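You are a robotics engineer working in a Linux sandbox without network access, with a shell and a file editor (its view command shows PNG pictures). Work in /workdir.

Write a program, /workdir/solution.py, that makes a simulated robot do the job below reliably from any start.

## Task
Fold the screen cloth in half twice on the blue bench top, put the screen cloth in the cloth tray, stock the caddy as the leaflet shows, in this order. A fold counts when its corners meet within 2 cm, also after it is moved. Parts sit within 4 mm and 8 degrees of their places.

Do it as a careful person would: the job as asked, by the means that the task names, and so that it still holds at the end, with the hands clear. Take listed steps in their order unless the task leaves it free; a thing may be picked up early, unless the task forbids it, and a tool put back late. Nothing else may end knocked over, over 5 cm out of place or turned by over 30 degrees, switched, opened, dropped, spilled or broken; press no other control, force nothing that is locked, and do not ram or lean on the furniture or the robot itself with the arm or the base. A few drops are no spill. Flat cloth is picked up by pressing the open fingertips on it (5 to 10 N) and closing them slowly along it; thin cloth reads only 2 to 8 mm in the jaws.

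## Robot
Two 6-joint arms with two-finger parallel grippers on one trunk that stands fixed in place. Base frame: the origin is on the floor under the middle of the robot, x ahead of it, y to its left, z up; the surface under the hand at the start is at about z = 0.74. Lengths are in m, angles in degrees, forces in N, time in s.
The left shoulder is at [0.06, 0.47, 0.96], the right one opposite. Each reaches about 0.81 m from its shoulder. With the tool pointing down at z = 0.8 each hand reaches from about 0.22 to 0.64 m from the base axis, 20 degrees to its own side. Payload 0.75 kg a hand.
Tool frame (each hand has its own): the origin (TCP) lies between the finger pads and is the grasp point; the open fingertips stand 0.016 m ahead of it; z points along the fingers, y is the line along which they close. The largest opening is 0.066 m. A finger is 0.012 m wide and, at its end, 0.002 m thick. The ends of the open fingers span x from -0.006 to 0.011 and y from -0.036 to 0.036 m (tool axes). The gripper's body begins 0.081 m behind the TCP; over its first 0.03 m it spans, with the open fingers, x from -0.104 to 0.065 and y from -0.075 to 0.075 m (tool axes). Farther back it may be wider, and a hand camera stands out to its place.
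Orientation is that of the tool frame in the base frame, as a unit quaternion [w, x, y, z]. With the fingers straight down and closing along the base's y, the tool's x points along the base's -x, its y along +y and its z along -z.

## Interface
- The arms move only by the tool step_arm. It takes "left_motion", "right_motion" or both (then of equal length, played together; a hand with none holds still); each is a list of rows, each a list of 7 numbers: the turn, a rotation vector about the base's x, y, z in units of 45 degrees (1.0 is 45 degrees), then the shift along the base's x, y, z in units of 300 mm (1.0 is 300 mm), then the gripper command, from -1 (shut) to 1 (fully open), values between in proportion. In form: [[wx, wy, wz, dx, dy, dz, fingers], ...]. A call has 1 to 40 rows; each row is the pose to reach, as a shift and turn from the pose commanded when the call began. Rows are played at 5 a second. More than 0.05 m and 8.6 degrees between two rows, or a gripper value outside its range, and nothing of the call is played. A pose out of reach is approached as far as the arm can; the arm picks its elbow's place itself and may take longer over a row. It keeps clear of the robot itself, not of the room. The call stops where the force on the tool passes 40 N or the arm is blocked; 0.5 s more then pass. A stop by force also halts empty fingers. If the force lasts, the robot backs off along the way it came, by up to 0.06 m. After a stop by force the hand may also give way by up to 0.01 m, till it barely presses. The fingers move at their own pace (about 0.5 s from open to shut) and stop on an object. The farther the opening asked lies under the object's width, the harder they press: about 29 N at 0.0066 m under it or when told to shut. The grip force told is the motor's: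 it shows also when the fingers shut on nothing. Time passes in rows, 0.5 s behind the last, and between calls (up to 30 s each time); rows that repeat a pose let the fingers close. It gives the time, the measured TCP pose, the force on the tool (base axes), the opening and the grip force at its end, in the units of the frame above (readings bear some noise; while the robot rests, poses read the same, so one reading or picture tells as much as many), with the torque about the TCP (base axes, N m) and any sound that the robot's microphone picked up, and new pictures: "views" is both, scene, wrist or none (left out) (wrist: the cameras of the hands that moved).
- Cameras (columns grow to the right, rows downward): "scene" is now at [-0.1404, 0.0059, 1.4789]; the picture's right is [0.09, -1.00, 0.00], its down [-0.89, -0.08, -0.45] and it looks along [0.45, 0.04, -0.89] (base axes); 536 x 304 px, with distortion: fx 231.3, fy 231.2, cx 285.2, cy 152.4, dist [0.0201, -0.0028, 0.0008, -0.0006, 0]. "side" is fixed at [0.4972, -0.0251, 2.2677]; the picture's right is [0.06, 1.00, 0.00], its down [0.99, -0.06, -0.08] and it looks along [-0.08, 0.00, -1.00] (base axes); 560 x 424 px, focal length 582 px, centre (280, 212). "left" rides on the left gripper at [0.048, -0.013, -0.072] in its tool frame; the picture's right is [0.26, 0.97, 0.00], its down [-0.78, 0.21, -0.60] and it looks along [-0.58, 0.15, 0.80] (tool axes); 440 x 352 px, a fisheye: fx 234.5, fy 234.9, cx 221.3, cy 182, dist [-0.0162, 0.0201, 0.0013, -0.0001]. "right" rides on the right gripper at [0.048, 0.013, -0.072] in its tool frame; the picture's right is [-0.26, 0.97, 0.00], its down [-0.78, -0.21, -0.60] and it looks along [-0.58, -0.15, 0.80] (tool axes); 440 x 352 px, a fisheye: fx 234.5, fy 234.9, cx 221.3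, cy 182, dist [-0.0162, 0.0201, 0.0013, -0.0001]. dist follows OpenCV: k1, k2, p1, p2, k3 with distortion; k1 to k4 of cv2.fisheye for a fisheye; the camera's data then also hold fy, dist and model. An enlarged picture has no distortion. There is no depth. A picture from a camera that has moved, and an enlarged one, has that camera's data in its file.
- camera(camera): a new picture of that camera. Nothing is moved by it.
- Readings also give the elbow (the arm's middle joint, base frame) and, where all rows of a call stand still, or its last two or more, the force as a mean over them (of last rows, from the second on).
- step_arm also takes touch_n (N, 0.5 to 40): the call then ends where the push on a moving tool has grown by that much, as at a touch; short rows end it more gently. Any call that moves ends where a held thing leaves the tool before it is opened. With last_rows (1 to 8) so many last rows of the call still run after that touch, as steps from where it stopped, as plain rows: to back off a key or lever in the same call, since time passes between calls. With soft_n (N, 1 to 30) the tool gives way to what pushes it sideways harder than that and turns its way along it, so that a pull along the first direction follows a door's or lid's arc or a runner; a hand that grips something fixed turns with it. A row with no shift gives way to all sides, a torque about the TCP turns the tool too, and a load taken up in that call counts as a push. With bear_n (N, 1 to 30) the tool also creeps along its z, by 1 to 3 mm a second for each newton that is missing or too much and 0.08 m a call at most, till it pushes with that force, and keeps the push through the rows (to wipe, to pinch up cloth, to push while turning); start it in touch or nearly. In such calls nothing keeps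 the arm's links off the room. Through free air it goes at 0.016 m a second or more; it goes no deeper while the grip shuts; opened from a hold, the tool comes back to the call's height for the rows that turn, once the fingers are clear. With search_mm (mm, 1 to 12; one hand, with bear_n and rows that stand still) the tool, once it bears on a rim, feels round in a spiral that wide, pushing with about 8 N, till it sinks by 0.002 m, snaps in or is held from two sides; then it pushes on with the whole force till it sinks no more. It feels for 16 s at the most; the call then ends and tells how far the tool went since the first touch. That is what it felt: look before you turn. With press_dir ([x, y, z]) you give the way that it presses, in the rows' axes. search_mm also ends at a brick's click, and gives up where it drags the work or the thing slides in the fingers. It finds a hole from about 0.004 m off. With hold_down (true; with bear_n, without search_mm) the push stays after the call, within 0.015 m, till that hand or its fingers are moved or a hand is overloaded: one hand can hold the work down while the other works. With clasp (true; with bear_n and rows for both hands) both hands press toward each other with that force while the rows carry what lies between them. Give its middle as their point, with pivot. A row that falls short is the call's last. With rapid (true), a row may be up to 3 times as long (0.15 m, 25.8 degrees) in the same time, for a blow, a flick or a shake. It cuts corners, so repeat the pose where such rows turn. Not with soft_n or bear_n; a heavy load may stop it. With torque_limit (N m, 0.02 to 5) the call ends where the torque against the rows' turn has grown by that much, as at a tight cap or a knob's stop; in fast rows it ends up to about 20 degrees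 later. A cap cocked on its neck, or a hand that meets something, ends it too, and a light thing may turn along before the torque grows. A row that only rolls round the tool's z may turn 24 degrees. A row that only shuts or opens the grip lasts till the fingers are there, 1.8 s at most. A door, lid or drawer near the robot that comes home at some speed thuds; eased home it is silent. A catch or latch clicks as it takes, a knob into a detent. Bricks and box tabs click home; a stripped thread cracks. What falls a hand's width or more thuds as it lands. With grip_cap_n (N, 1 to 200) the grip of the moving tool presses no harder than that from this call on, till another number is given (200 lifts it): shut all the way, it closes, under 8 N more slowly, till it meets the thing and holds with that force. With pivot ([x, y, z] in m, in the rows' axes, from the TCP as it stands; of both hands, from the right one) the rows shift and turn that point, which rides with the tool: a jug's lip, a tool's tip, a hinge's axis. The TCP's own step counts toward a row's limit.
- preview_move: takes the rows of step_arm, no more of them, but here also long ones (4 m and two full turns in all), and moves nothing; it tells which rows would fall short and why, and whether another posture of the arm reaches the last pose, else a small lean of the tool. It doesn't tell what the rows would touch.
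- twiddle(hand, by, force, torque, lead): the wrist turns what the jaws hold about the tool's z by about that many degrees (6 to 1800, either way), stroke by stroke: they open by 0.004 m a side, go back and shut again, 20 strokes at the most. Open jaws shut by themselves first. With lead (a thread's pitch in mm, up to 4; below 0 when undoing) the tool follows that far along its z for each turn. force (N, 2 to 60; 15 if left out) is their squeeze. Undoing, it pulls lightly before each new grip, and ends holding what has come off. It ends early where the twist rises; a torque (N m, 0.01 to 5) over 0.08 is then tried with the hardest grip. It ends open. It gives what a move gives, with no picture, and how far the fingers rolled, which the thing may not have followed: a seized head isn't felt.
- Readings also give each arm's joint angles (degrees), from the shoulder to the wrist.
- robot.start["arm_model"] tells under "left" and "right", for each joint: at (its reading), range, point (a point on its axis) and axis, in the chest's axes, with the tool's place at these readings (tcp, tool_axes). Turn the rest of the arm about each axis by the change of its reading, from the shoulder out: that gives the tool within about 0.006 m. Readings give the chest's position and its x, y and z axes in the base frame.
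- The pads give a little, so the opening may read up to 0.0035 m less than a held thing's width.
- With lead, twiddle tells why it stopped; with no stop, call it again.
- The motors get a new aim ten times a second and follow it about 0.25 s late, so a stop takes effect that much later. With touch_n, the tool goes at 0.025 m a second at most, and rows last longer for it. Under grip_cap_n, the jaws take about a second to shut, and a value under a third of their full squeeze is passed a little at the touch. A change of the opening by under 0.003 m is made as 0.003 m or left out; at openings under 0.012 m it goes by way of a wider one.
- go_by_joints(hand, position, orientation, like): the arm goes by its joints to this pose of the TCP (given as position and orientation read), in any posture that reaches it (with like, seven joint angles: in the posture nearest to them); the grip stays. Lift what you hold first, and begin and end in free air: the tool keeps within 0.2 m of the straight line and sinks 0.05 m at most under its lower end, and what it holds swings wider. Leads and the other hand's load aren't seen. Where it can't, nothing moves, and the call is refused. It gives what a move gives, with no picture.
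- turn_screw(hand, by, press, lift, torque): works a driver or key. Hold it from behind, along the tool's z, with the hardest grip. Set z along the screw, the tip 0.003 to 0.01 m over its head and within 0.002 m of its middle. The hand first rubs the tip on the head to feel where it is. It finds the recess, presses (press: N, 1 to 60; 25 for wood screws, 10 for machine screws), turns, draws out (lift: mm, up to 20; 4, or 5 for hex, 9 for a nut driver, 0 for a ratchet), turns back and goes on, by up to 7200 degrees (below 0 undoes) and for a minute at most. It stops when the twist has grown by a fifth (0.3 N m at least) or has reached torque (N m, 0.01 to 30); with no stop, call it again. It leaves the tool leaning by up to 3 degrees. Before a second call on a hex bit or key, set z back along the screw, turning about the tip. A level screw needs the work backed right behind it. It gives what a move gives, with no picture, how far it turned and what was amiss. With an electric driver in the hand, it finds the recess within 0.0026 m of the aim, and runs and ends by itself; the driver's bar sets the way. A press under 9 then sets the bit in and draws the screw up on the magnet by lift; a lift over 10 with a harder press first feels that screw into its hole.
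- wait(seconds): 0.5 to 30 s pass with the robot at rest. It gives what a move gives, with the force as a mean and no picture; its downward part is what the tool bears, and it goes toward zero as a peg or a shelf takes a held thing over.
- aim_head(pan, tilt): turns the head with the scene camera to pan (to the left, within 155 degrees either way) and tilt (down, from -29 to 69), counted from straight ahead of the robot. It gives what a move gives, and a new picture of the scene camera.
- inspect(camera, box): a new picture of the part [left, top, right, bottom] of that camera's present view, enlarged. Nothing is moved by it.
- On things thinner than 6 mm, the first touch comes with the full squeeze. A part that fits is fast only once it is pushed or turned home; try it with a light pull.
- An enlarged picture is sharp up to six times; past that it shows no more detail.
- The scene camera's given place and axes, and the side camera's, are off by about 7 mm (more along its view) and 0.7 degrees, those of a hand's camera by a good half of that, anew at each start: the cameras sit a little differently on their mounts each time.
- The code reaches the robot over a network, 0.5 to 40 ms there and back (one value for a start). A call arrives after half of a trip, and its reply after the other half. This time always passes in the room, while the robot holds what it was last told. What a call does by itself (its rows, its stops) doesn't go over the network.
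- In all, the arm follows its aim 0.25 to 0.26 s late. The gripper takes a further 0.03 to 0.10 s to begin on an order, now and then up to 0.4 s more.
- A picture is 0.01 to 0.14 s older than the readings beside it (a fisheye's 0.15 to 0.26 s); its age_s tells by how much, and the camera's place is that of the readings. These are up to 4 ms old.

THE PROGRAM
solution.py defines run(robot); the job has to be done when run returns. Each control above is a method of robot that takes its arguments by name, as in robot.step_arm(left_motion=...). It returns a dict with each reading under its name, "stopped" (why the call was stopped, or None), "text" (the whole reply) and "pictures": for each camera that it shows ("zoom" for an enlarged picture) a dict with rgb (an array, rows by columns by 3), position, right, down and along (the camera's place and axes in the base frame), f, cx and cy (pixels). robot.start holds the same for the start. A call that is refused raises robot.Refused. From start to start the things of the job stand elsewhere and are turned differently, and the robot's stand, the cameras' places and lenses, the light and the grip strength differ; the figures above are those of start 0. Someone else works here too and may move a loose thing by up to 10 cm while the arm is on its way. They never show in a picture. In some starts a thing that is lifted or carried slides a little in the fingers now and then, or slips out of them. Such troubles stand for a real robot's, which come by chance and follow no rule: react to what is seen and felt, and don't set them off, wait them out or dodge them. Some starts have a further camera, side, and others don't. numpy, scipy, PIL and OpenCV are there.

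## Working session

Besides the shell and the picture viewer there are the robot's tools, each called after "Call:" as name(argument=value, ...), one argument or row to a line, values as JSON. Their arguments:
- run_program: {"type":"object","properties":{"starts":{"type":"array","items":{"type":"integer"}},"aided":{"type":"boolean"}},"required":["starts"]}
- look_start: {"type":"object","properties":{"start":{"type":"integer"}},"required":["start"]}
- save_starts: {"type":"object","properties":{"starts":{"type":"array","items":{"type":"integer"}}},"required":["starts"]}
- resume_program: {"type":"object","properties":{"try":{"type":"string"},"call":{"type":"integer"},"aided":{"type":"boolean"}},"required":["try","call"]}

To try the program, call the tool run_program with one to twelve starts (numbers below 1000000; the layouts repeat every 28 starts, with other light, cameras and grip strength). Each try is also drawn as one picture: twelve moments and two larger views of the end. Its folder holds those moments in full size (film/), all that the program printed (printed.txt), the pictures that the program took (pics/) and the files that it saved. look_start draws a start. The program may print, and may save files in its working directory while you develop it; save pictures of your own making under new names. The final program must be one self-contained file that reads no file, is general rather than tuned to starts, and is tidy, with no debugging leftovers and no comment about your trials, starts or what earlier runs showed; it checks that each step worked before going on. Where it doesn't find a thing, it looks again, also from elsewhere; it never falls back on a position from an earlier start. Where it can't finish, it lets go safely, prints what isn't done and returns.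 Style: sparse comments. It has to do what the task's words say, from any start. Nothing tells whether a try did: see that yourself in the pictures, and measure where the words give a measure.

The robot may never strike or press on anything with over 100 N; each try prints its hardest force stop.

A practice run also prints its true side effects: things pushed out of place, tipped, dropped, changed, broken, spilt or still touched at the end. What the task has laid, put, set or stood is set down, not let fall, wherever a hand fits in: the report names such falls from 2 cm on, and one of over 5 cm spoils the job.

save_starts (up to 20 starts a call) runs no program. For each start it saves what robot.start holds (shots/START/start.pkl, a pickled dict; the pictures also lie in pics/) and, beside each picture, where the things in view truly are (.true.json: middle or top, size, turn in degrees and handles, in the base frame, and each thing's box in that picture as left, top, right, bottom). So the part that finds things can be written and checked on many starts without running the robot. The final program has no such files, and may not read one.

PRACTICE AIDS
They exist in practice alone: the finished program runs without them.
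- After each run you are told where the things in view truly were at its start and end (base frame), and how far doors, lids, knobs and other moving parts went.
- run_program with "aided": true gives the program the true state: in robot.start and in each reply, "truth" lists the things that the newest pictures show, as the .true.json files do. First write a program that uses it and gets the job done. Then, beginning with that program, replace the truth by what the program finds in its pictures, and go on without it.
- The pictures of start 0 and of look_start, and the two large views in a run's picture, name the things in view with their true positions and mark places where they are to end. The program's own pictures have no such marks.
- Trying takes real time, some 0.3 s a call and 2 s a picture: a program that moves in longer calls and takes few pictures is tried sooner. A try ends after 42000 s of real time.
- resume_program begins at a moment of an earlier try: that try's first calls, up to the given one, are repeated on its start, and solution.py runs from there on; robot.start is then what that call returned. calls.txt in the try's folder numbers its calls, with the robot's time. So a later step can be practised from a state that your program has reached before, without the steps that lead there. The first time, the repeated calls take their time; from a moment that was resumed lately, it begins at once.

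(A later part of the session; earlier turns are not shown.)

```bash
cd /workdir && cat src/a_base.py src/b_rig.py src/c_room.py
```

```text
"""Fold the screen cloth twice, lay it in its tray and stock the cleaning caddy."""
import cv2
import numpy as np
from scipy.ndimage import gaussian_filter1d
from scipy.optimize import least_squares
from scipy.spatial import cKDTree
from scipy.spatial.transform import Rotation

HANDS = ("left", "right")
BENCH = 0.74
CLOTH_Z = BENCH + 0.001
CLOTH_SIDE = 0.30
TIP = 0.016
PAD_X = 0.003
FULL_GAP = 0.066
STIFFNESS = 1300
UP = np.array([0.0, 0.0, 1.0])


class Failed(Exception):
    pass


def norm(v):
    return np.linalg.norm(v, axis=-1)


def unit(v):
    v = np.asarray(v, float)
    return v / (norm(v)[..., None] + 1e-12)


def left_of(v):
    return np.stack([-v[..., 1], v[..., 0]], -1)


def cross2(a, b):
    return a[..., 0] * b[..., 1] - a[..., 1] * b[..., 0]


def bearing(v):
    return np.degrees(np.arctan2(v[..., 1], v[..., 0]))


def toward(degrees):
    return np.stack([np.cos(np.radians(degrees)), np.sin(np.radians(degrees))], -1)


def wrap(degrees):
    return (degrees + 180) % 360 - 180


def at(xy, z):
    xy = np.asarray(xy, float)[..., :2]
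    return np.concatenate([xy, np.broadcast_to(z, xy.shape[:-1])[..., None]], -1)


def turn(v):
    return cv2.Rodrigues(np.asarray(v, float))[0]


def turn_of(R):
    return Rotation.from_matrix(R).as_rotvec()


def axes(pose):
    """A pose is x, y, z, heading of the tool's -x, tilt of the fingers toward it, roll."""
    h, t, r = np.radians(pose[3:6])
    return turn([0, 0, h]) @ turn([0, -t, 0]) @ turn([r, 0, 0]) @ np.diag([-1.0, 1.0, -1.0])


def pose_of(p, R):
    h, t, r = Rotation.from_matrix(R @ np.diag([-1.0, 1.0, -1.0])).as_euler("ZYX", degrees=True)
    return np.array([*p, h, -t, r])


def raised(pose, by):
    return np.asarray(pose, float) + [0, 0, by, 0, 0, 0]


def rigid_fit(a, b):
    """Angle in degrees and shift that lay the plane points a on b."""
    a0, b0 = a - a.mean(0), b - b.mean(0)
    angle = np.degrees(np.arctan2(cross2(a0, b0).sum(), (a0 * b0).sum()))
    return angle, b.mean(0) - spun(a.mean(0), angle)


def spun(xy, degrees):
    xy, way = np.asarray(xy), toward(degrees)
    return xy[..., :1] * way + xy[..., 1:] * left_of(way)


class View:
    """A picture with its lens; p and R are the camera's calibrated place and axes."""

    def __init__(self, picture, owner):
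        self.owner = owner
        self.rgb = np.asarray(picture["rgb"], np.float32)
        self.f = np.array([picture["f"], picture.get("fy", picture["f"])])
        self.centre = np.array([picture["cx"], picture["cy"]])
        self.lens, self.dist = picture.get("model"), picture.get("dist")
        R = Rotation.from_matrix(np.array([picture[k] for k in ("right", "down", "along")]).T).as_matrix()
        self.given = self.p, self.R = np.array(picture["position"], float), R
        self.size = np.array(self.rgb.shape[1::-1])
        self.likeness = {}

    def bend(self, d):
        x, y, z = d[..., 0], d[..., 1], d[..., 2]
        if self.lens == "fisheye":
            r = np.hypot(x, y) + 1e-12
            t = np.arctan2(r, z)
            return d[..., :2] * (t * np.polyval([*self.dist[::-1], 1], t * t) / r)[..., None]
        z = np.maximum(z, 1e-3)
        a, b = x / z, y / z
        if self.dist is None:
            return np.stack([a, b], -1)
        k1, k2, p1, p2, k3 = self.dist
        r2 = np.minimum(a * a + b * b, 4)
        m = 1 + r2 * (k1 + r2 * (k2 + r2 * k3))
        return np.stack([a * m + 2 * p1 * a * b + p2 * (r2 + 2 * a * a),
                         b * m + 2 * p2 * a * b + p1 * (r2 + 2 * b * b)], -1)

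    def pixel(self, points):
        return self.centre + self.f * self.bend((np.asarray(points) - self.p) @ self.R)

    def rays(self, pixels):
        want = (np.asarray(pixels, float) - self.centre) / self.f
        guess = want.copy()
        for _ in range(8):
            if self.lens == "fisheye":
                t = norm(guess)[..., None] + 1e-12
                d = np.concatenate([guess / t * np.sin(t), np.cos(t)], -1)
            else:
                d = at(guess, 1.0)
            guess += want - self.bend(d)
        return unit(d)

    def ground(self, pixels, z):
        return meet_level(self.p, self.R, self.rays(pixels), z)

    def shows(self, pixels, margin=2):
        return ((pixels >= margin) & (pixels < self.size - 1 - margin)).all(-1)


def meet_level(p, R, rays, z):
    d = rays @ R.T
    return p[:2] + d[..., :2] * ((z - p[2]) / np.minimum(d[..., 2], -1e-3))[..., None]


def sample(image, pixels, outside=0.0):
    flat = np.asarray(pixels, np.float32).reshape(-1, 2)
    n = len(flat)
    grid = np.concatenate([flat, np.zeros((1024 - n % 1024, 2), np.float32)]).reshape(-1, 1024, 2)
    out = cv2.remap(image, grid, None, cv2.INTER_LINEAR, borderValue=(outside,) * 4)
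    return out.reshape((-1,) + image.shape[2:])[:n].reshape(pixels.shape[:-1] + image.shape[2:])


def blur(image, sigma):
    return cv2.GaussianBlur(np.asarray(image, np.float32), (0, 0), sigma)


def disc(radius):
    return cv2.getStructuringElement(cv2.MORPH_ELLIPSE, (2 * radius + 1,) * 2)


def grown(mask, radius):
    change = cv2.dilate if radius > 0 else cv2.erode
    return change(mask.astype(np.uint8), disc(abs(radius))) > 0


class Arm:
    JOINTS = [0, 1, 3, 4, 5, 6]
    REACH = 0.592
    SAG = np.radians([0, -3.0, -1.27, -2.0, -0.95, 0])
    STICK = np.radians([[0.18, 0.33, 0.21, 0.16, 0.23, 0.21], [0, 1.82, 0.84, 0, 0, 0]])

    def __init__(self, start, hand):
        model, chest = start["arm_model"][hand], np.array(start["chest position"])
        self.home = np.radians(model["at"])[self.JOINTS]
        self.range = np.radians(model["range"])[self.JOINTS] + [0.025, -0.025]
        self.points = np.array(model["point"])[self.JOINTS] + chest
        self.dirs = unit(np.array(model["axis"])[self.JOINTS])
        self.tcp = np.array(model["tcp"]) + chest
        self.tool = Rotation.from_matrix(np.array(model["tool_axes"]).T).as_matrix()
        self.shoulder = self.points[1].copy()
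        self.hand_length = norm(self.tcp - self.points[4])
        self.aim, self.doubt = None, 0.0
        self.order = float(np.clip(start[hand + "_finger_gap"], 0, FULL_GAP))

    def chain(self, q):
        R, t, points, dirs = np.eye(3), np.zeros(3), [], []
        for point, axis, angle in zip(self.points, self.dirs, q - self.home):
            points.append(R @ point + t)
            dirs.append(R @ axis)
            Q = turn(dirs[-1] * angle)
            R, t = Q @ R, Q @ (t - points[-1]) + points[-1]
        return R @ self.tcp + t, R @ self.tool, np.array(points), np.array(dirs)

    def forward(self, q):
        return self.chain(q)[:2]

    def inverse(self, p, R, q, reach=REACH + 0.012):
        wrist = p - R[:, 2] * self.hand_length - self.points[1]
        p = p - unit(wrist) * max(0.0, norm(wrist) - reach)
        for _ in range(40):
            here, now, points, dirs = self.chain(q)
            miss = np.r_[p - here, turn_of(R @ now.T)]
            if np.abs(miss).max() < 2e-5:
                break
            J = np.c_[np.cross(dirs, here - points), dirs].T
            step = np.linalg.solve(J.T @ J + 1e-6 * np.eye(6), J.T @ miss)
            q = q + step / max(1.0, np.abs(step).max() / 0.3)
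        return q

    def band(self, q):
        """A joint rests while its aim leads it by its sag, give or take its friction; both grow with the lever."""
        tcp, _, points, dirs = self.chain(q)
        lever = (np.cross(UP, np.array([tcp, points[4], points[4], tcp, tcp, tcp]) - points) * dirs).sum(1)
        return self.SAG * lever, self.STICK[0] + self.STICK[1] * np.abs(lever)

    def aimed(self, q):
        return self.inverse(*self.aim, q)

    def guess_aim(self, q, sagged):
        self.aim, self.doubt = self.forward(q + sagged * self.band(q)[0]), 4.0

    def learn_aim(self, q, expected):
        """Corrects the reckoned aim by how far the joints are from where they should have come to rest."""
        limit = np.radians(0.4 + self.doubt)
        gain = self.doubt / (self.doubt + 1)
        self.aim = self.forward(self.aimed(q) + gain * np.clip(q - expected, -limit, limit))
        self.doubt = gain + 0.03

    def stretch(self, pose):
        return norm(pose[:3] - axes(pose)[:, 2] * self.hand_length - self.shoulder)

    def outward(self, xy):
        return bearing(np.asarray(xy)[..., :2] - self.shoulder[:2])

    def unwound(self, pose):
        """The same pose, its heading counted the way that the wrist can roll to it."""
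        pose = np.array(pose, float)
        out = self.outward(pose)
        pose[3] = out + wrap(pose[3] - out)
        return pose


class Calibration:
    """Errors of the scene camera, the joints and the hand cameras, fitted to all that was seen."""
    SPAN = {"scene": slice(0, 6), "left": slice(6, 21), "right": slice(21, 36)}
    HAND_SPREAD = np.r_[[0.005] * 3, np.radians([0.4] * 3 + [1.5, 1, 1, 3, 3, 2]), [0.008] * 3]
    SPREAD = np.r_[[0.009] * 3, np.radians([0.7] * 3), HAND_SPREAD, HAND_SPREAD]

    def __init__(self, arms):
        self.arms, self.x, self.terms = arms, np.zeros(36), []

    def joint_error(self, hand, x=None):
        x = (self.x if x is None else x)[self.SPAN[hand]]
        arm = self.arms[hand]
        return x[6:12], x[12:] + arm.tcp - arm.forward(arm.home + x[6:12])[0]

    def carried(self, hand, q, p, R, x=None):
        """Where something truly is that the readings at joints q put at p, R."""
        offset, shift = self.joint_error(hand, x)
        (a, A), (b, B) = self.arms[hand].forward(q), self.arms[hand].forward(q + offset)
        return B @ A.T @ (p - a) + b + shift, B @ A.T @ R

    def mounted(self, view, x):
        (p, R), error = view.given, x[self.SPAN[view.owner]]
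        return p + R @ error[:3], R @ turn(error[3:6])

    def camera(self, view, x):
        p, R = self.mounted(view, x)
        return (p, R) if view.owner == "scene" else self.carried(view.owner, view.q, p, R, x)

    def place(self, view):
        view.p, view.R = self.camera(view, self.x)
        if view.owner != "scene":
            view.tool = self.carried(view.owner, view.q, *view.read_tool)
        return view

    def add_tips(self, view, tips, pixels):
        p, R = view.read_tool
        points, rays = p + tips @ R.T, view.rays(pixels)

        def miss(x):
            c, C = self.mounted(view, x)
            return np.cross(unit((points - c) @ C), rays)[:, :2].ravel() / 0.004
        self.terms.append(((view.owner,), miss))

    def add_shared(self, view, pixels, scene, scene_pixels, z, spread, across=None):
        """Points on a level that both views show; with across, only that direction is known."""
        rays, scene_rays = view.rays(pixels), scene.rays(scene_pixels)

        def miss(x):
            d = meet_level(*self.camera(view, x), rays, z) - meet_level(*self.camera(scene, x), scene_rays, z)
            return (d.ravel() if across is None else (d * across).sum(1)) / spread
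        self.terms.append(((view.owner, "scene"), miss))

    def solve(self, rounds=4):
        for _ in range(rounds):
            H, g = np.eye(36), self.x / self.SPREAD
            for owners, miss in self.terms:
                r = miss(self.x)
                J = np.zeros((len(r), 36))
                for i in np.concatenate([np.arange(36)[self.SPAN[o]] for o in owners]):
                    x = self.x.copy()
                    x[i] += 1e-3 * self.SPREAD[i]
                    J[:, i] = (miss(x) - r) / 1e-3
                w = 1 / (1 + (r / 1.5) ** 2)
                H, g = H + J.T @ (J * w[:, None]), g + J.T @ (r * w)
            self.x = self.x - np.linalg.solve(H, g) * self.SPREAD
        for hand, arm in self.arms.items():
            arm.shoulder = arm.points[1] + self.joint_error(hand)[1]


class Rig:
    """The robot in calibrated poses, with the sag and friction of its joints made up for."""

    def __init__(self, robot):
        self.robot, self.reading = robot, dict(robot.start)
        self.arms = {hand: Arm(robot.start, hand) for hand in HANDS}
        self.calibration = Calibration(self.arms)
        self.whole, self.head = View(robot.start["pictures"]["scene"], "scene"), None
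        for hand, arm in self.arms.items():
            arm.guess_aim(self.joints(hand), 0.8)

    def take(self, reply):
        self.reading.update(reply)
        return reply

    def read_tool(self, hand):
        w, x, y, z = self.reading[hand + "_orientation"]
        return np.array(self.reading[hand + "_position"]), Rotation.from_quat([x, y, z, w]).as_matrix()

    def joints(self, hand):
        rough = np.radians(self.reading[hand + "_joint angles"])[Arm.JOINTS]
        return self.arms[hand].inverse(*self.read_tool(hand), rough)

    def pose(self, hand):
        true = self.calibration.carried(hand, self.joints(hand), *self.read_tool(hand))
        return self.arms[hand].unwound(pose_of(*true))

    def gap(self, hand):
        return self.reading[hand + "_finger_gap"]

    def aim_head(self, pan, tilt):
        if self.head != (pan, tilt):
            self.head = pan, tilt
            self.whole = View(self.take(self.robot.aim_head(pan=pan, tilt=tilt))["pictures"]["scene"], "scene")

    def scene(self):
        self.whole = View(self.robot.camera(camera="scene")["pictures"]["scene"], "scene")
        return self.calibration.place(self.whole)

    def zoom(self, points):
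        """An enlarged scene picture that holds these points."""
        pixels = self.calibration.place(self.whole).pixel(np.reshape(points, (-1, 3)))
        size = self.whole.size
        half = size / 2 * np.clip(((np.ptp(pixels, axis=0) + 6) / size).max(), 1 / 6, 1)
        middle = np.clip((pixels.min(0) + pixels.max(0)) / 2, half, size - half)
        box = [int(v) for v in np.r_[middle - half, middle + half]]
        return self.calibration.place(View(self.robot.inspect(camera="scene", box=box)["pictures"]["zoom"], "scene"))

    def wrist(self, hand, box=None):
        if box is None:
            view = View(self.robot.camera(camera=hand)["pictures"][hand], hand)
        else:
            view = View(self.robot.inspect(camera=hand, box=[int(v) for v in box])["pictures"]["zoom"], hand)
        view.q, view.read_tool, view.gap = self.joints(hand), self.read_tool(hand), self.gap(hand)
        return self.calibration.place(view)

    def send(self, steps, **options):
        """Plays rows of turn (radians), shift and opening, keeping track of the aims; False if they were cut short."""
        motions = {hand + "_motion": np.c_[rows[:, :3] / (np.pi / 4), rows[:, 3:6] / 0.3,
                                           np.clip(2 * rows[:, 6] / FULL_GAP - 1, -1, 1)].tolist() for hand, rows in steps.items()}
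        reply = self.take(self.robot.step_arm(**motions, **options))
        short = "approached as far as" in reply["text"]
        for hand, arm in self.arms.items():
            if hand in steps:
                last = steps[hand][-1]
                arm.aim, arm.order = (arm.aim[0] + last[3:6], turn(last[:3]) @ arm.aim[1]), last[6]
            if reply["stopped"] or short and hand in steps:
                arm.guess_aim(self.joints(hand), 0 if reply["stopped"] else 1)
        return not (reply["stopped"] or short)

    def move(self, paths, gaps=None, pace=0.03, rest=1, **options):
        """Leads each hand through its poses, all in step; False if the way was cut short."""
        paths = {h: np.array([self.pose(h)] + [self.arms[h].unwound(p) for p in np.reshape(path, (-1, 6))])
                 for h, path in paths.items()}
        spans = np.max([[norm(np.diff(p[:, :3], axis=0)), norm(np.diff(p[:, 3:], axis=0)) * 0.005] for p in paths.values()], axis=0)
        counts = (np.maximum(spans[0] / pace, spans[1] / 0.0275)).astype(int) + 1
        marks = np.concatenate([k + np.linspace(0, 1, n + 1)[1:] for k, n in enumerate(counts)])
        ease = [0.45, 0.13] if spans[:, -1].max() / counts[-1] > 0.009 else []
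        marks = np.r_[marks[:-1], marks[-1] - np.array(ease + [0] * (rest + 1)) / counts[-1]]
        for hand, gap in (gaps or {}).items():
            self.arms[hand].order = gap
        for part in np.array_split(marks, (len(marks) + 39) // 40):
            steps, expected = {}, {}
            for hand, path in paths.items():
                poses = np.array([np.interp(part, np.arange(len(path)), column) for column in path.T]).T
                steps[hand], expected[hand] = self.rows(hand, poses)
            if not self.send(steps, **options):
                return False
        for hand, q in expected.items():
            self.arms[hand].learn_aim(self.joints(hand), q)
        return True

    def rows(self, hand, poses):
        """Rows that bring the hand to these poses, and the joint angles that they should end in."""
        arm, q, rows = self.arms[hand], self.joints(hand), []
        offset, shift = self.calibration.joint_error(hand)
        sag, friction = arm.band(q)
        lead, expected, step = arm.aimed(q) - q - sag, q, np.zeros(6)
        for pose in poses:
            q_next = np.clip(arm.inverse(pose[:3] - shift, axes(pose), q + offset, Arm.REACH + 0.003) - offset, *arm.range.T)
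            sag, friction = arm.band(q_next)
            lead, q = np.clip(lead + 30 * (q_next - q), -friction, friction), q_next
            expected = np.clip(expected, q + lead - friction, q + lead + friction)
            p, R = arm.forward(q + sag + lead)
            change = np.r_[turn_of(R @ arm.aim[1].T @ turn(step[:3]).T), p - arm.aim[0] - step[3:]]
            change /= max(1.0, norm(change[:3]) / np.radians(8.4), norm(change[3:]) / 0.049)
            step = np.r_[turn_of(turn(change[:3]) @ turn(step[:3])), step[3:] + change[3:]]
            rows.append([*step, arm.order])
        return np.array(rows), expected

    def push(self, steps, **options):
        """Plain rows of turn (degrees), shift and opening, which keep whatever the hand bears on."""
        return self.send({hand: np.reshape(rows, (-1, 7)) * np.r_[[np.pi / 180] * 3, [1] * 4] for hand, rows in steps.items()}, **options)

    def press(self, goals, force):
        """Lowers hands that are on their way down till they bear on what lies under them; True if all do.

        The push comes from the shoulder alone, so that the fingers do not creep.
        """
        free = {hand: np.clip(self.reading[hand + "_force"][2], 2, 7) for hand in goals}
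        for _ in range(12):
            steps = {}
            for hand, goal in goals.items():
                pose, load = self.pose(hand), self.reading[hand + "_force"][2] - free[hand]
                if load < force - 1.5:
                    fall, lever = np.clip(pose[2] - goal[2], 0, 0.006) * (load < 2), pose[:3] - self.arms[hand].shoulder
                    swing = np.cross(UP, lever) / (lever[:2] @ lever[:2]) * min((force - load) / STIFFNESS * 0.8, 0.006 - fall)
                    level = np.clip(np.degrees(turn_of(axes(goal) @ axes(pose).T)) * [0.5, 0.5, 0], -0.5, 0.5)
                    steps[hand] = [*level + np.degrees(swing), *np.cross(swing, lever) - fall * UP, self.arms[hand].order]
            if not steps or not self.push(steps):
                return not steps
        return False

    def grip(self, gaps, rows=1, rest=0, **options):
        steps = {hand: np.r_[np.linspace(self.arms[hand].order, gap, rows + 1)[1:], [gap] * rest] for hand, gap in gaps.items()}
        return self.send({hand: np.c_[np.zeros((len(step), 6)), step] for hand, step in steps.items()}, **options)


def block(low, high, step=0.016):
    sides = [np.linspace(a, b, int(np.ceil((b - a) / step)) + 1) for a, b in zip(low, high)]
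    return np.stack(np.meshgrid(*sides), -1).reshape(-1, 3)


FINGER = np.array([[TIP, 0.006, 0.002], [-0.007, 0.013, 0.012], [-0.027, 0.020, 0.022], [-0.037, 0.024, 0.026],
                   [-0.050, 0.030, 0.028], [-0.075, 0.022, 0.028]])
BODY = {hand: np.vstack([block([-0.022, -0.077, -0.074], [0.022, 0.077, -0.074]),
                         block([-0.037, -0.077, -0.094], [0.033, 0.077, -0.094]),
                         block([0.041, y - 0.014, -0.097], [0.069, y + 0.014, -0.069], 0.028),
                         block([-0.115, -0.022, -0.14], [-0.06, 0.022, -0.097], 0.028),
                         *[at(0.037 * toward(np.arange(0, 360, 45)), z) for z in (-0.12, -0.15, -0.18)]])
        for hand, y in zip(HANDS, (-0.016, 0.016))}


def finger_points(side, gap):
    levels = np.arange(TIP, -0.076, -0.0113)
    wide, thick = (np.interp(-levels, -FINGER[:, 0], FINGER[:, k]) for k in (1, 2))
    return np.vstack([np.c_[PAD_X + x * wide, side * (gap / 2 + y * thick), levels]
                      for x, y in ((-1, 0.2), (-1, 1), (0, 1), (1, 1), (1, 0.2))])


def hand_points(hand, gap):
    """Points on the hand's outside, in its tool frame."""
    return np.vstack([finger_points(-1, gap), finger_points(1, gap), BODY[hand]])


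class Solid:
    """An upright box with rounded corners; without sides it is a cylinder."""

    def __init__(self, centre, top, sides=(0, 0), radius=0.0, angle=0.0):
        self.centre, self.top, self.angle = np.array(centre[:2], float), top, angle
        self.half, self.radius = np.array(sides) / 2, radius

    def distance(self, points):
        out = np.abs(spun(points[..., :2] - self.centre, -self.angle)) - self.half
        beside = norm(np.maximum(out, 0)) + np.minimum(out.max(-1), 0) - self.radius
        above = points[..., 2] - self.top
        return np.hypot(np.maximum(beside, 0), np.maximum(above, 0)) + np.minimum(np.maximum(beside, above), 0)


TRUNK = Solid((0, 0), 0.84, (0.36, 1.4))


def clearance(points, solids):
    return min([0.1] + [solid.distance(points).min() for solid in solids])


def swept(hand, poses, gap):
    points = hand_points(hand, gap)
    return np.vstack([points @ axes(pose).T + pose[:3] for pose in poses])
```

```bash
cd /workdir && cat src/d_bench.py src/e_parts.py
```

```text
PARK = {"left": np.array([0.35, 0.52, 1.04, 0, 0, 0]), "right": np.array([0.32, -0.6, 1.04, 0, 0, 0])}
LOOKOUTS = np.array([[0.27, -0.3, 1.0, 0, -5, 0], [0.33, -0.52, 1.0, 60, 0, 0], [0.36, -0.1, 1.0, -70, 0, 0]])
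RIGHT_SIDE = np.array([[0.17, -0.66], [0.74, 0.14]])
LEFT_SIDE = np.array([[0.17, 0.05], [0.72, 0.74]])
TRAY_SIDE, TRAY_TOP = 0.22, BENCH + 0.025


class Frame:
    """Plane axes: u at an angle from the base's x, v to its left."""

    def __init__(self, origin, angle):
        self.origin, self.angle = np.array(origin[:2], float), angle
        self.u = toward(angle)
        self.v = left_of(self.u)

    def xy(self, s, t=0.0):
        return self.origin + np.multiply.outer(s, self.u) + np.multiply.outer(t, self.v)

    def local(self, xy):
        return spun(np.asarray(xy)[..., :2] - self.origin, -self.angle)


def between(a, b, share):
    return Frame(a.origin + (b.origin - a.origin) * share, a.angle + (b.angle - a.angle) * share)


def area(low, high, z=BENCH):
    return block([*low, z], [*high, z], 9)


def around(xy, half):
    return area(xy - half, xy + half)


def go(rig, paths, gaps=None, **options):
    if not rig.move(paths, gaps, **options):
        raise Failed("an arm was held up on its way")


def park(rig, *hands):
    paths = {}
    for hand in hands:
        pose = rig.pose(hand)
        paths[hand] = [raised(pose, max(0, BENCH + 0.21 - pose[2])), PARK[hand]]
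    go(rig, paths, pace=0.04)


def find_tray(view, step=0.002):
    pale = sum(likeness(view, shade) for shade in ("white", "grey")) + yellow(view.rgb)
    plan, xy = plan_view(pale.astype(np.float32), view, *LEFT_SIDE, TRAY_TOP - 0.008, step)
    for outline in cv2.findContours(grown(grown(plan > 0.3, 2), -2).astype(np.uint8), cv2.RETR_EXTERNAL, cv2.CHAIN_APPROX_SIMPLE)[0]:
        middle, sides, angle = cv2.minAreaRect(outline)
        if (np.abs(np.array(sides) * step - TRAY_SIDE - 0.012) < 0.022).all() and cv2.contourArea(outline) > 0.88 * np.prod(sides):
            return Frame(LEFT_SIDE[0] + np.array(middle[::-1]) * step, (45 - angle) % 90 - 45)
    return None


def find_edge(view):
    """From which x on the bench top is seen."""
    plan, xy = plan_view(likeness(view, "bench"), view, (0.17, LEFT_SIDE[0, 1]), (0.4, 0.55), BENCH, 0.002)
    return xy[((plan > 0.2).mean(1) > 0.3).argmax(), 0, 0]


def caddy_at(place):
    return Solid(place[:2], CADDY_TOP, (0.24, 0.125), angle=place[2])


class Backdrop:
    """The large things at the back of the bench, which lean away from their outline in a scene picture."""

    def __init__(self, view):
        free = likeness(view, "bench") + yellow(view.rgb)
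        plan, xy = plan_view(free.astype(np.float32), view, (0.56, -0.2), (0.8, 0.2), BENCH, 0.004)
        self.outline = cKDTree(np.vstack([xy[grown(grown(plan < 0.1, -8), 8)], [9, 9]]))

    def distance(self, points):
        return self.outline.query(points[..., :2], distance_upper_bound=0.1)[0] + 0.5 * (points[..., 2] - BENCH) - 0.006


class Bench:
    """Where the things were last seen; parts holds the feet of those that stand on the bench."""

    def __init__(self, rig):
        self.rig, self.parts, self.seated, self.caddy, self.tray, self.edge = rig, {}, [], None, None, None
        self.caddy_drawn = False

    def hole(self, part):
        return at(self.caddy[:2] + spun(part.hole, self.caddy[2]), HOLE_FLOOR)

    def solids(self, but=()):
        tray = Solid(self.tray.origin, TRAY_TOP, (TRAY_SIDE, TRAY_SIDE), angle=self.tray.angle)
        feet = [(part, foot) for part, foot in self.parts.items() if part not in but] + [(part, self.hole(part)) for part in self.seated]
        return [TRUNK, caddy_at(self.caddy), tray] + [solid for part, foot in feet for solid in part.solids(foot)]

    def see_tray(self):
        for pan in (0, 25):
            self.rig.aim_head(pan, 50)
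            view = self.rig.zoom(area(*LEFT_SIDE))
            self.tray, self.edge = find_tray(view), find_edge(view)
            note("tray", self, view)
            if self.tray is not None:
                return self.rig.aim_head(0, 50)
        raise Failed("the cloth tray is not to be seen")

    def survey(self, held=None):
        """Finds the caddy and the standing parts, from more sides as long as one is missing."""
        park(self.rig, "right")
        self.rig.aim_head(0, 50)
        views, wanted = [self.rig.zoom(area(*RIGHT_SIDE, BENCH + 0.04))], [part for part in PARTS if part not in self.seated + [held]]
        for pose in LOOKOUTS:
            go(self.rig, {"right": pose}, rest=2, pace=0.04)
            views.append(self.rig.wrist("right"))
            self.caddy, sure = find_caddy(views, *RIGHT_SIDE)
            found = {part: find_standing(part, views, *RIGHT_SIDE, self.solids(PARTS)) for part in wanted}
            self.parts = {part: foot for part, (foot, evidence) in found.items() if evidence > 0.4}
            note("parts", self, sure, found, views)
            if sure > 0.1 - 0.008 * len(self.seated) and len(self.parts) == len(wanted):
                return

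    def is_disturbed(self, view):
        """Whether a hand camera sees a standing part away from its place."""
        found = [(find_standing(part, [view], foot[:2] - 0.11, foot[:2] + 0.11, self.solids([part])), foot) for part, foot in self.parts.items()]
        note("others", " ".join("%.2f/%.0f" % (sure, 1000 * norm(now - foot)) for (now, sure), foot in found))
        return any(sure > 0.6 and norm(now - foot) > 0.03 for (now, sure), foot in found)


def see_cloth(rig):
    """An enlarged picture of the cloth."""
    for pan in (0, 20, -20):
        rig.aim_head(pan, 50)
        whole = rig.scene()
        plan, xy = plan_view(yellow(whole.rgb).astype(np.float32), whole, (0.17, -0.4), (0.8, 0.5), BENCH, 0.005)
        points = xy[largest(plan > 0.5)]
        if len(points) > 400:
            return rig.zoom(area(points.min(0) - 0.04, points.max(0) + 0.04))
    raise Failed("the screen cloth is not to be seen")


def corners_in(rig, view):
    """The spread cloth's corners: far left, near left, near right, far right."""
    corners = quad_corners(*rim_on_bench(rig.calibration.place(view), *cloth_rim(view)))
    if corners is None:
        raise Failed("the screen cloth does not lie spread out")
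    return corners


def has_moved(rig, before, now):
    """Whether the cloth's rim, as far as it is seen now, has left its place."""
    (known, known_normals), (points, normals) = (rim_on_bench(rig.calibration.place(view), *cloth_rim(view)) for view in (before, now))
    return len(points) > 40 and np.mean(cKDTree(np.c_[known, 0.02 * known_normals]).query(np.c_[points, 0.02 * normals])[0] > 0.008) > 0.3


def calibrate(rig, hand, side):
    """Ties a hand to the scene camera by looking at the cloth from four sides."""
    arm = rig.arms[hand]
    for _ in range(3):
        scene, views = see_cloth(rig), []
        middle = corners_in(rig, scene).mean(0)
        for back, aside, z, twist, tilt, roll in ((0.01, 0.19, 0.92, -10, 0, 0), (0.12, 0.16, 0.99, -25, 10, 8),
                                                  (0.13, 0.1, 0.91, 30, 0, -8), (0.19, -0.04, 0.96, -15, 12, 0)):
            out = np.array([max(0.27, middle[0] - back), middle[1] + side * aside]) - arm.shoulder[:2]
            xy = arm.shoulder[:2] + unit(out) * min(norm(out), 0.55)
            go(rig, {hand: np.r_[xy, z, bearing(middle - xy) + side * twist, tilt, side * roll]}, rest=2, pace=0.04)
            views.append(rig.wrist(hand))
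        park(rig, hand)
        tips = find_tips(views)
        if tips is not None and not has_moved(rig, scene, rig.zoom(around(middle, 0.25))):
            rig.calibration.add_tips(views[-1], *tips)
            if sum(match_rim(rig, view, scene) for view in views) >= 3:
                return
    raise Failed(f"the {hand} hand's camera does not agree with the head's")


TRAVEL = BENCH + 0.148
GRIP = 20
TILTS, HEADINGS = np.meshgrid(np.arange(-15, 46, 5.0), np.arange(-160, 161, 10.0), indexing="ij")


def holding(part, foot, heading, tilt):
    return np.r_[foot + UP * part.hold - axes([0, 0, 0, heading, tilt, 0])[:, 0] * PAD_X, heading, tilt, 0]


def postures(bench, part, foot, play):
    """For each tilt, the best pose for holding a standing part, and its merit: its clearance, less tolls."""
    arm = bench.rig.arms["right"]
    angles = np.c_[arm.outward(foot) + HEADINGS.ravel(), -TILTS.ravel()]
    R = Rotation.from_euler("ZY", angles, degrees=True).as_matrix() * [-1, 1, -1]
    tcp = foot + UP * part.hold - R[..., 0] * PAD_X
    points = tcp[:, None] + hand_points("right", part.opening(play)) @ R.transpose(0, 2, 1)
    room = np.full(len(R), 0.012)
    for solid in bench.solids([part]) + [Solid((0, 0), BENCH, (9, 9)), Solid(arm.shoulder, 1.1, radius=0.1)]:
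        if solid.distance(at(foot, BENCH)) < 0.16:
            room = np.minimum(room, solid.distance(points).min(1))
    toll = np.zeros(len(R))
    for lift in (0, 0.11):
        wrist = tcp + UP * lift - R[..., 2] * arm.hand_length - arm.shoulder
        out = unit(wrist[:, :2])
        droop = np.arctan2(wrist[:, 2], norm(wrist[:, :2])) - np.arccos(np.minimum(norm(wrist) / 0.605, 1))
        forward = (R[:, :2, 2] * out).sum(1)
        straight, bent_up = forward * np.cos(droop) + R[:, 2, 2] * np.sin(droop), R[:, 2, 2] * np.cos(droop) - forward * np.sin(droop)
        toll = np.max([toll, norm(wrist) - Arm.REACH + 0.004, 0.17 - norm(wrist[:, :2]), 0.3 * (straight - 0.94), 0.1 * (bent_up + 0.1)], axis=0)
    merit = (room - 2 * toll).reshape(TILTS.shape) - 3e-6 * TILTS ** 2 - 1.2e-7 * HEADINGS ** 2
    return [holding(part, foot, arm.outward(foot) + HEADINGS[0, k], tilt) for k, tilt in zip(merit.argmax(1), TILTS[:, 0])], merit.max(1)


def travel(rig, goal, height, gaps=None):
    """Leads the right hand straight up to a height, and along it till it is over a pose."""
    go(rig, {"right": [raised(pose, max(0, height - pose[2])) for pose in (rig.pose("right"), goal)]}, gaps, rest=2)


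def release(rig, gap):
    rig.grip({"right": gap}, rows=2, rest=1, grip_cap_n=200)
    pose = rig.pose("right")
    go(rig, {"right": raised(pose, max(0.005, TRAVEL - pose[2]))}, pace=0.015, rest=2)


def free_spot(bench, part, near, needed=None):
    """A place to stand a part, near a point and clear of the needed points."""
    spots = block([max(bench.edge + 0.04, 0.27), -0.56, BENCH], [0.58, -0.05, BENCH], 0.015)
    room = [solid.distance(spots) for solid in bench.solids([part])] + [np.full(len(spots), 0.07)]
    if needed is not None:
        room.append(cKDTree(needed[needed[:, 2] < BENCH + part.height + 0.02, :2]).query(spots[:, :2])[0] - 0.01)
    return spots[(np.min(room, axis=0) - 0.03 * norm(spots - near)).argmax()]


class Errand:
    """Taking a part somewhere with the right hand; once it is held, foot and axis place it in the tool's frame."""

    def __init__(self, bench, part):
        self.rig, self.bench, self.part = bench.rig, bench, part
        self.foot = self.axis = self.row = None
        self.rows_tried, self.suspicious = [], True

    def holds(self):
        return self.foot is not None and self.rig.gap("right") > 0.6 * self.part.opening(0)

    def look(self):
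        if not self.holds():
            raise Failed(f"the {self.part.name} slipped out of the hand")
        return self.rig.wrist("right")

    def pick(self, goal):
        rig, part = self.rig, self.part
        if part not in self.bench.parts:
            raise Failed(f"the {part.name} is not to be seen standing")
        near = self.bench.parts[part]
        (poses, here), (_, there) = postures(self.bench, part, near, 0.018), postures(self.bench, part, goal, 0.008)
        tried = sum(0.005 * (np.abs(np.arange(len(here)) - row) < 2) for row in self.rows_tried)
        self.row = (np.minimum(here, there) + 0.3 * (here + there) - tried).argmax()
        self.rows_tried.append(self.row)
        pose = poses[self.row]
        note("---", part.name, pose[3:5], here[self.row] * 1000, there[self.row] * 1000)
        travel(rig, pose, TRAVEL, {"right": part.opening(0.018)})
        view = rig.wrist("right")
        starts = [find_standing(part, [view], near[:2] - 0.02, near[:2] + 0.02)[0], *near + at(block([-0.005] * 2 + [0], [0.005] * 2 + [0], 0.005), 0)]
        foot, share = max((fit_standing(part, view, start) for start in starts), key=lambda fit: fit[1])
        foot = at(foot, BENCH)
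        note("stand", part, (foot - near) * 1000, share, part.evidence([view], foot))
        if share < 0.15 or part.evidence([view], foot) < 0.35:
            raise Failed(f"the {part.name} does not stay in its place")
        if self.suspicious and self.bench.is_disturbed(view):
            self.suspicious = False
            raise Failed(f"the things round the {part.name} do not stay in place")
        pose = holding(part, foot, *pose[3:5])
        go(rig, {"right": [raised(pose, TRAVEL - pose[2] - 0.008), pose]}, pace=0.014)
        foot, share = fit_standing(part, rig.wrist("right"), foot)
        pose = holding(part, foot, *pose[3:5])
        note("down", part, (pose - rig.pose("right"))[:3] * 1000, share)
        if share < 0.2:
            raise Failed(f"the {part.name} is not between the fingers")
        if norm(pose[:3] - rig.pose("right")[:3]) > 0.002:
            go(rig, {"right": pose}, pace=0.004)
        pose = rig.pose("right")
        self.foot, self.axis = (foot - pose[:3]) @ axes(pose) * [1, 0, 1], unit(axes(pose)[2] * [1, 0, 1])
        rig.grip({"right": 0.0}, rows=3, rest=2, grip_cap_n=GRIP)
        note("gap", rig.gap("right") * 1000, rig.reading["right_grip_force"])
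        del self.bench.parts[part]

    def seen(self, view, slide=0.0, swing=0.0, above=-1.0):
        """The held part's foot and axis by its edges, and the share of them found; the search may begin slid and swung."""
        p, R = view.tool
        axis = turn([0, np.radians(swing), 0]) @ self.axis
        foot = self.foot + self.axis * self.part.hold - axis * (self.part.hold + slide)
        foot, axis, share = fit_part(self.part, view, p + R @ foot, R @ axis, R.T * [[0.002], [0.001], [0.0015]],
                                     R.T[:2] * np.radians([[1.0], [2.0]]), (0.004, 0.002, 0.0012), above)
        return (foot - p) @ R, axis @ R, share

    def has_slid(self, view):
        foot, _, share = self.seen(view, above=0.02)
        note("slid", self.part, (foot - self.foot) * 1000, share)
        return norm(foot - self.foot) > 0.003

    def bring(self, goal):
        """Carries the part over a point and sees how it sits in the hand; gives the pose to leave it in, and the picture."""
        poses, merits = postures(self.bench, self.part, goal, 0.008)
        if merits[self.row] < -0.006:
            raise Failed(f"there is no room to leave the {self.part.name}")
        travel(self.rig, poses[self.row], BENCH + 0.125 + self.part.hold)
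        view = self.look()
        fits = [self.seen(view, slide, swing) for slide in (0, 0.005, 0.01) for swing in (0, -6, 6)]
        best = max(fits, key=lambda fit: fit[2] + 0.1 * (fit is fits[0]))
        note("held", self.part, (best[0] - self.foot) * 1000, np.degrees(view.tool[1] @ best[1])[:2], " ".join("%.0f" % (100 * f[2]) for f in fits))
        self.foot, self.axis, _ = best
        return poses[self.row], view

    def upright(self, foot, like):
        """The pose, near another, in which the held part stands upright on a point."""
        R = axes(like)
        lean = np.cross(R @ self.axis, UP)
        R = turn(lean * np.clip(2 - np.radians(3) / (norm(lean) + 1e-9), 0, 1)) @ R
        return pose_of(foot - R @ self.foot, R)

    def see_hole(self, view, reaches):
        """The middle of the part's ring; None if the caddy is not in its place."""
        holes, shares = fit_caddy(view, self.bench.caddy, reaches)
        note("rings", shares * 100)
        if np.sort(shares)[-2] < 0.2 and shares[PARTS.index(self.part)] < 0.45:
            return None
        angle, shift = rigid_fit(np.array([part.hole for part in PARTS]), holes[:, :2])
        self.bench.caddy = np.r_[shift, angle]
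        return holes[PARTS.index(self.part)]

    def enter(self, hole, like):
        """Lines the part up and dips it into its hole; gives the pose reached, or None if something was amiss."""
        rig = self.rig
        go(rig, {"right": [self.upright(hole + UP * height, like) for height in (max(0.03, rig.pose("right")[2] - like[2] - 0.045), 0.01)]}, pace=0.015)
        for height in (0.007, 0.006, None):
            view = self.look()
            hole = self.see_hole(view, (0.004, 0.002, 0.0015))
            if hole is None or self.has_slid(view):
                return None
            off = view.tool[0] + view.tool[1] @ self.foot - hole
            note("over", self.part, off * 1000)
            if norm(off[:2]) < 0.001 or height is None:
                break
            go(rig, {"right": self.upright(hole + UP * height, like)}, pace=0.015)
        pose = self.upright(hole - UP * 0.006, like)
        arrived = rig.move({"right": pose}, pace=0.004) and rig.pose("right")[2] < pose[2] + 0.0025
        note("in", self.part, (rig.pose("right") - pose)[:3] * 1000, rig.reading["right_force"])
        return pose if arrived and not self.has_slid(self.look()) else None

    def insert(self):
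        rig, bench, part = self.rig, self.bench, self.part
        self.pick(bench.hole(part))
        for _ in range(5):
            like, view = self.bring(bench.hole(part))
            hole = self.see_hole(view, (0.008, 0.004, 0.002, 0.0015))
            pose = None if hole is None else self.enter(hole, like)
            if hole is None:
                bench.survey(part)
            elif pose is not None:
                go(rig, {"right": raised(pose, -0.0165)}, pace=0.006)
                note("seat", part, (rig.pose("right") - raised(pose, -0.0165))[:3] * 1000, rig.reading["right_force"])
                self.foot = None
                release(rig, part.opening(0.008))
                view = rig.wrist("right")
                self.see_hole(view, (0.004, 0.002, 0.0015))
                foot, _, share = fit_part(part, view, bench.hole(part), UP, np.diag([0.001, 0.001, 0.003]), [], (0.004, 0.002, 0.0015), 0.03)
                note("left", part, (foot - bench.hole(part)) * 1000, share, part.evidence([view], bench.hole(part)))
                return bench.seated.append(part)
        raise Failed(f"the {part.name} does not go into its hole")

    def set_down(self, spot):
        pose = self.upright(spot, self.bring(spot)[0])
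        go(self.rig, {"right": [raised(pose, 0.03), raised(pose, 0.006)]}, pace=0.015)
        self.rig.press({"right": pose}, 3)
        self.foot, self.bench.parts[self.part] = None, spot
        release(self.rig, self.part.opening(0.012))

    def set_aside(self, needed):
        spot = free_spot(self.bench, self.part, self.bench.parts.get(self.part, PARK["right"][:3]), needed)
        self.pick(spot)
        self.set_down(spot)

    def persist(self, work, *details):
        """Does the work; where it goes wrong, the hand is freed and it begins again with a new look."""
        for last in (False, False, False, True):
            try:
                return work(self, *details)
            except Failed as trouble:
                note("trouble", self.part, trouble)
                if self.holds():
                    self.set_down(free_spot(self.bench, self.part, self.rig.pose("right")[:3]))
                self.foot = None
                release(self.rig, self.part.opening(0.018))
                if last:
                    raise trouble
                self.bench.survey()
```

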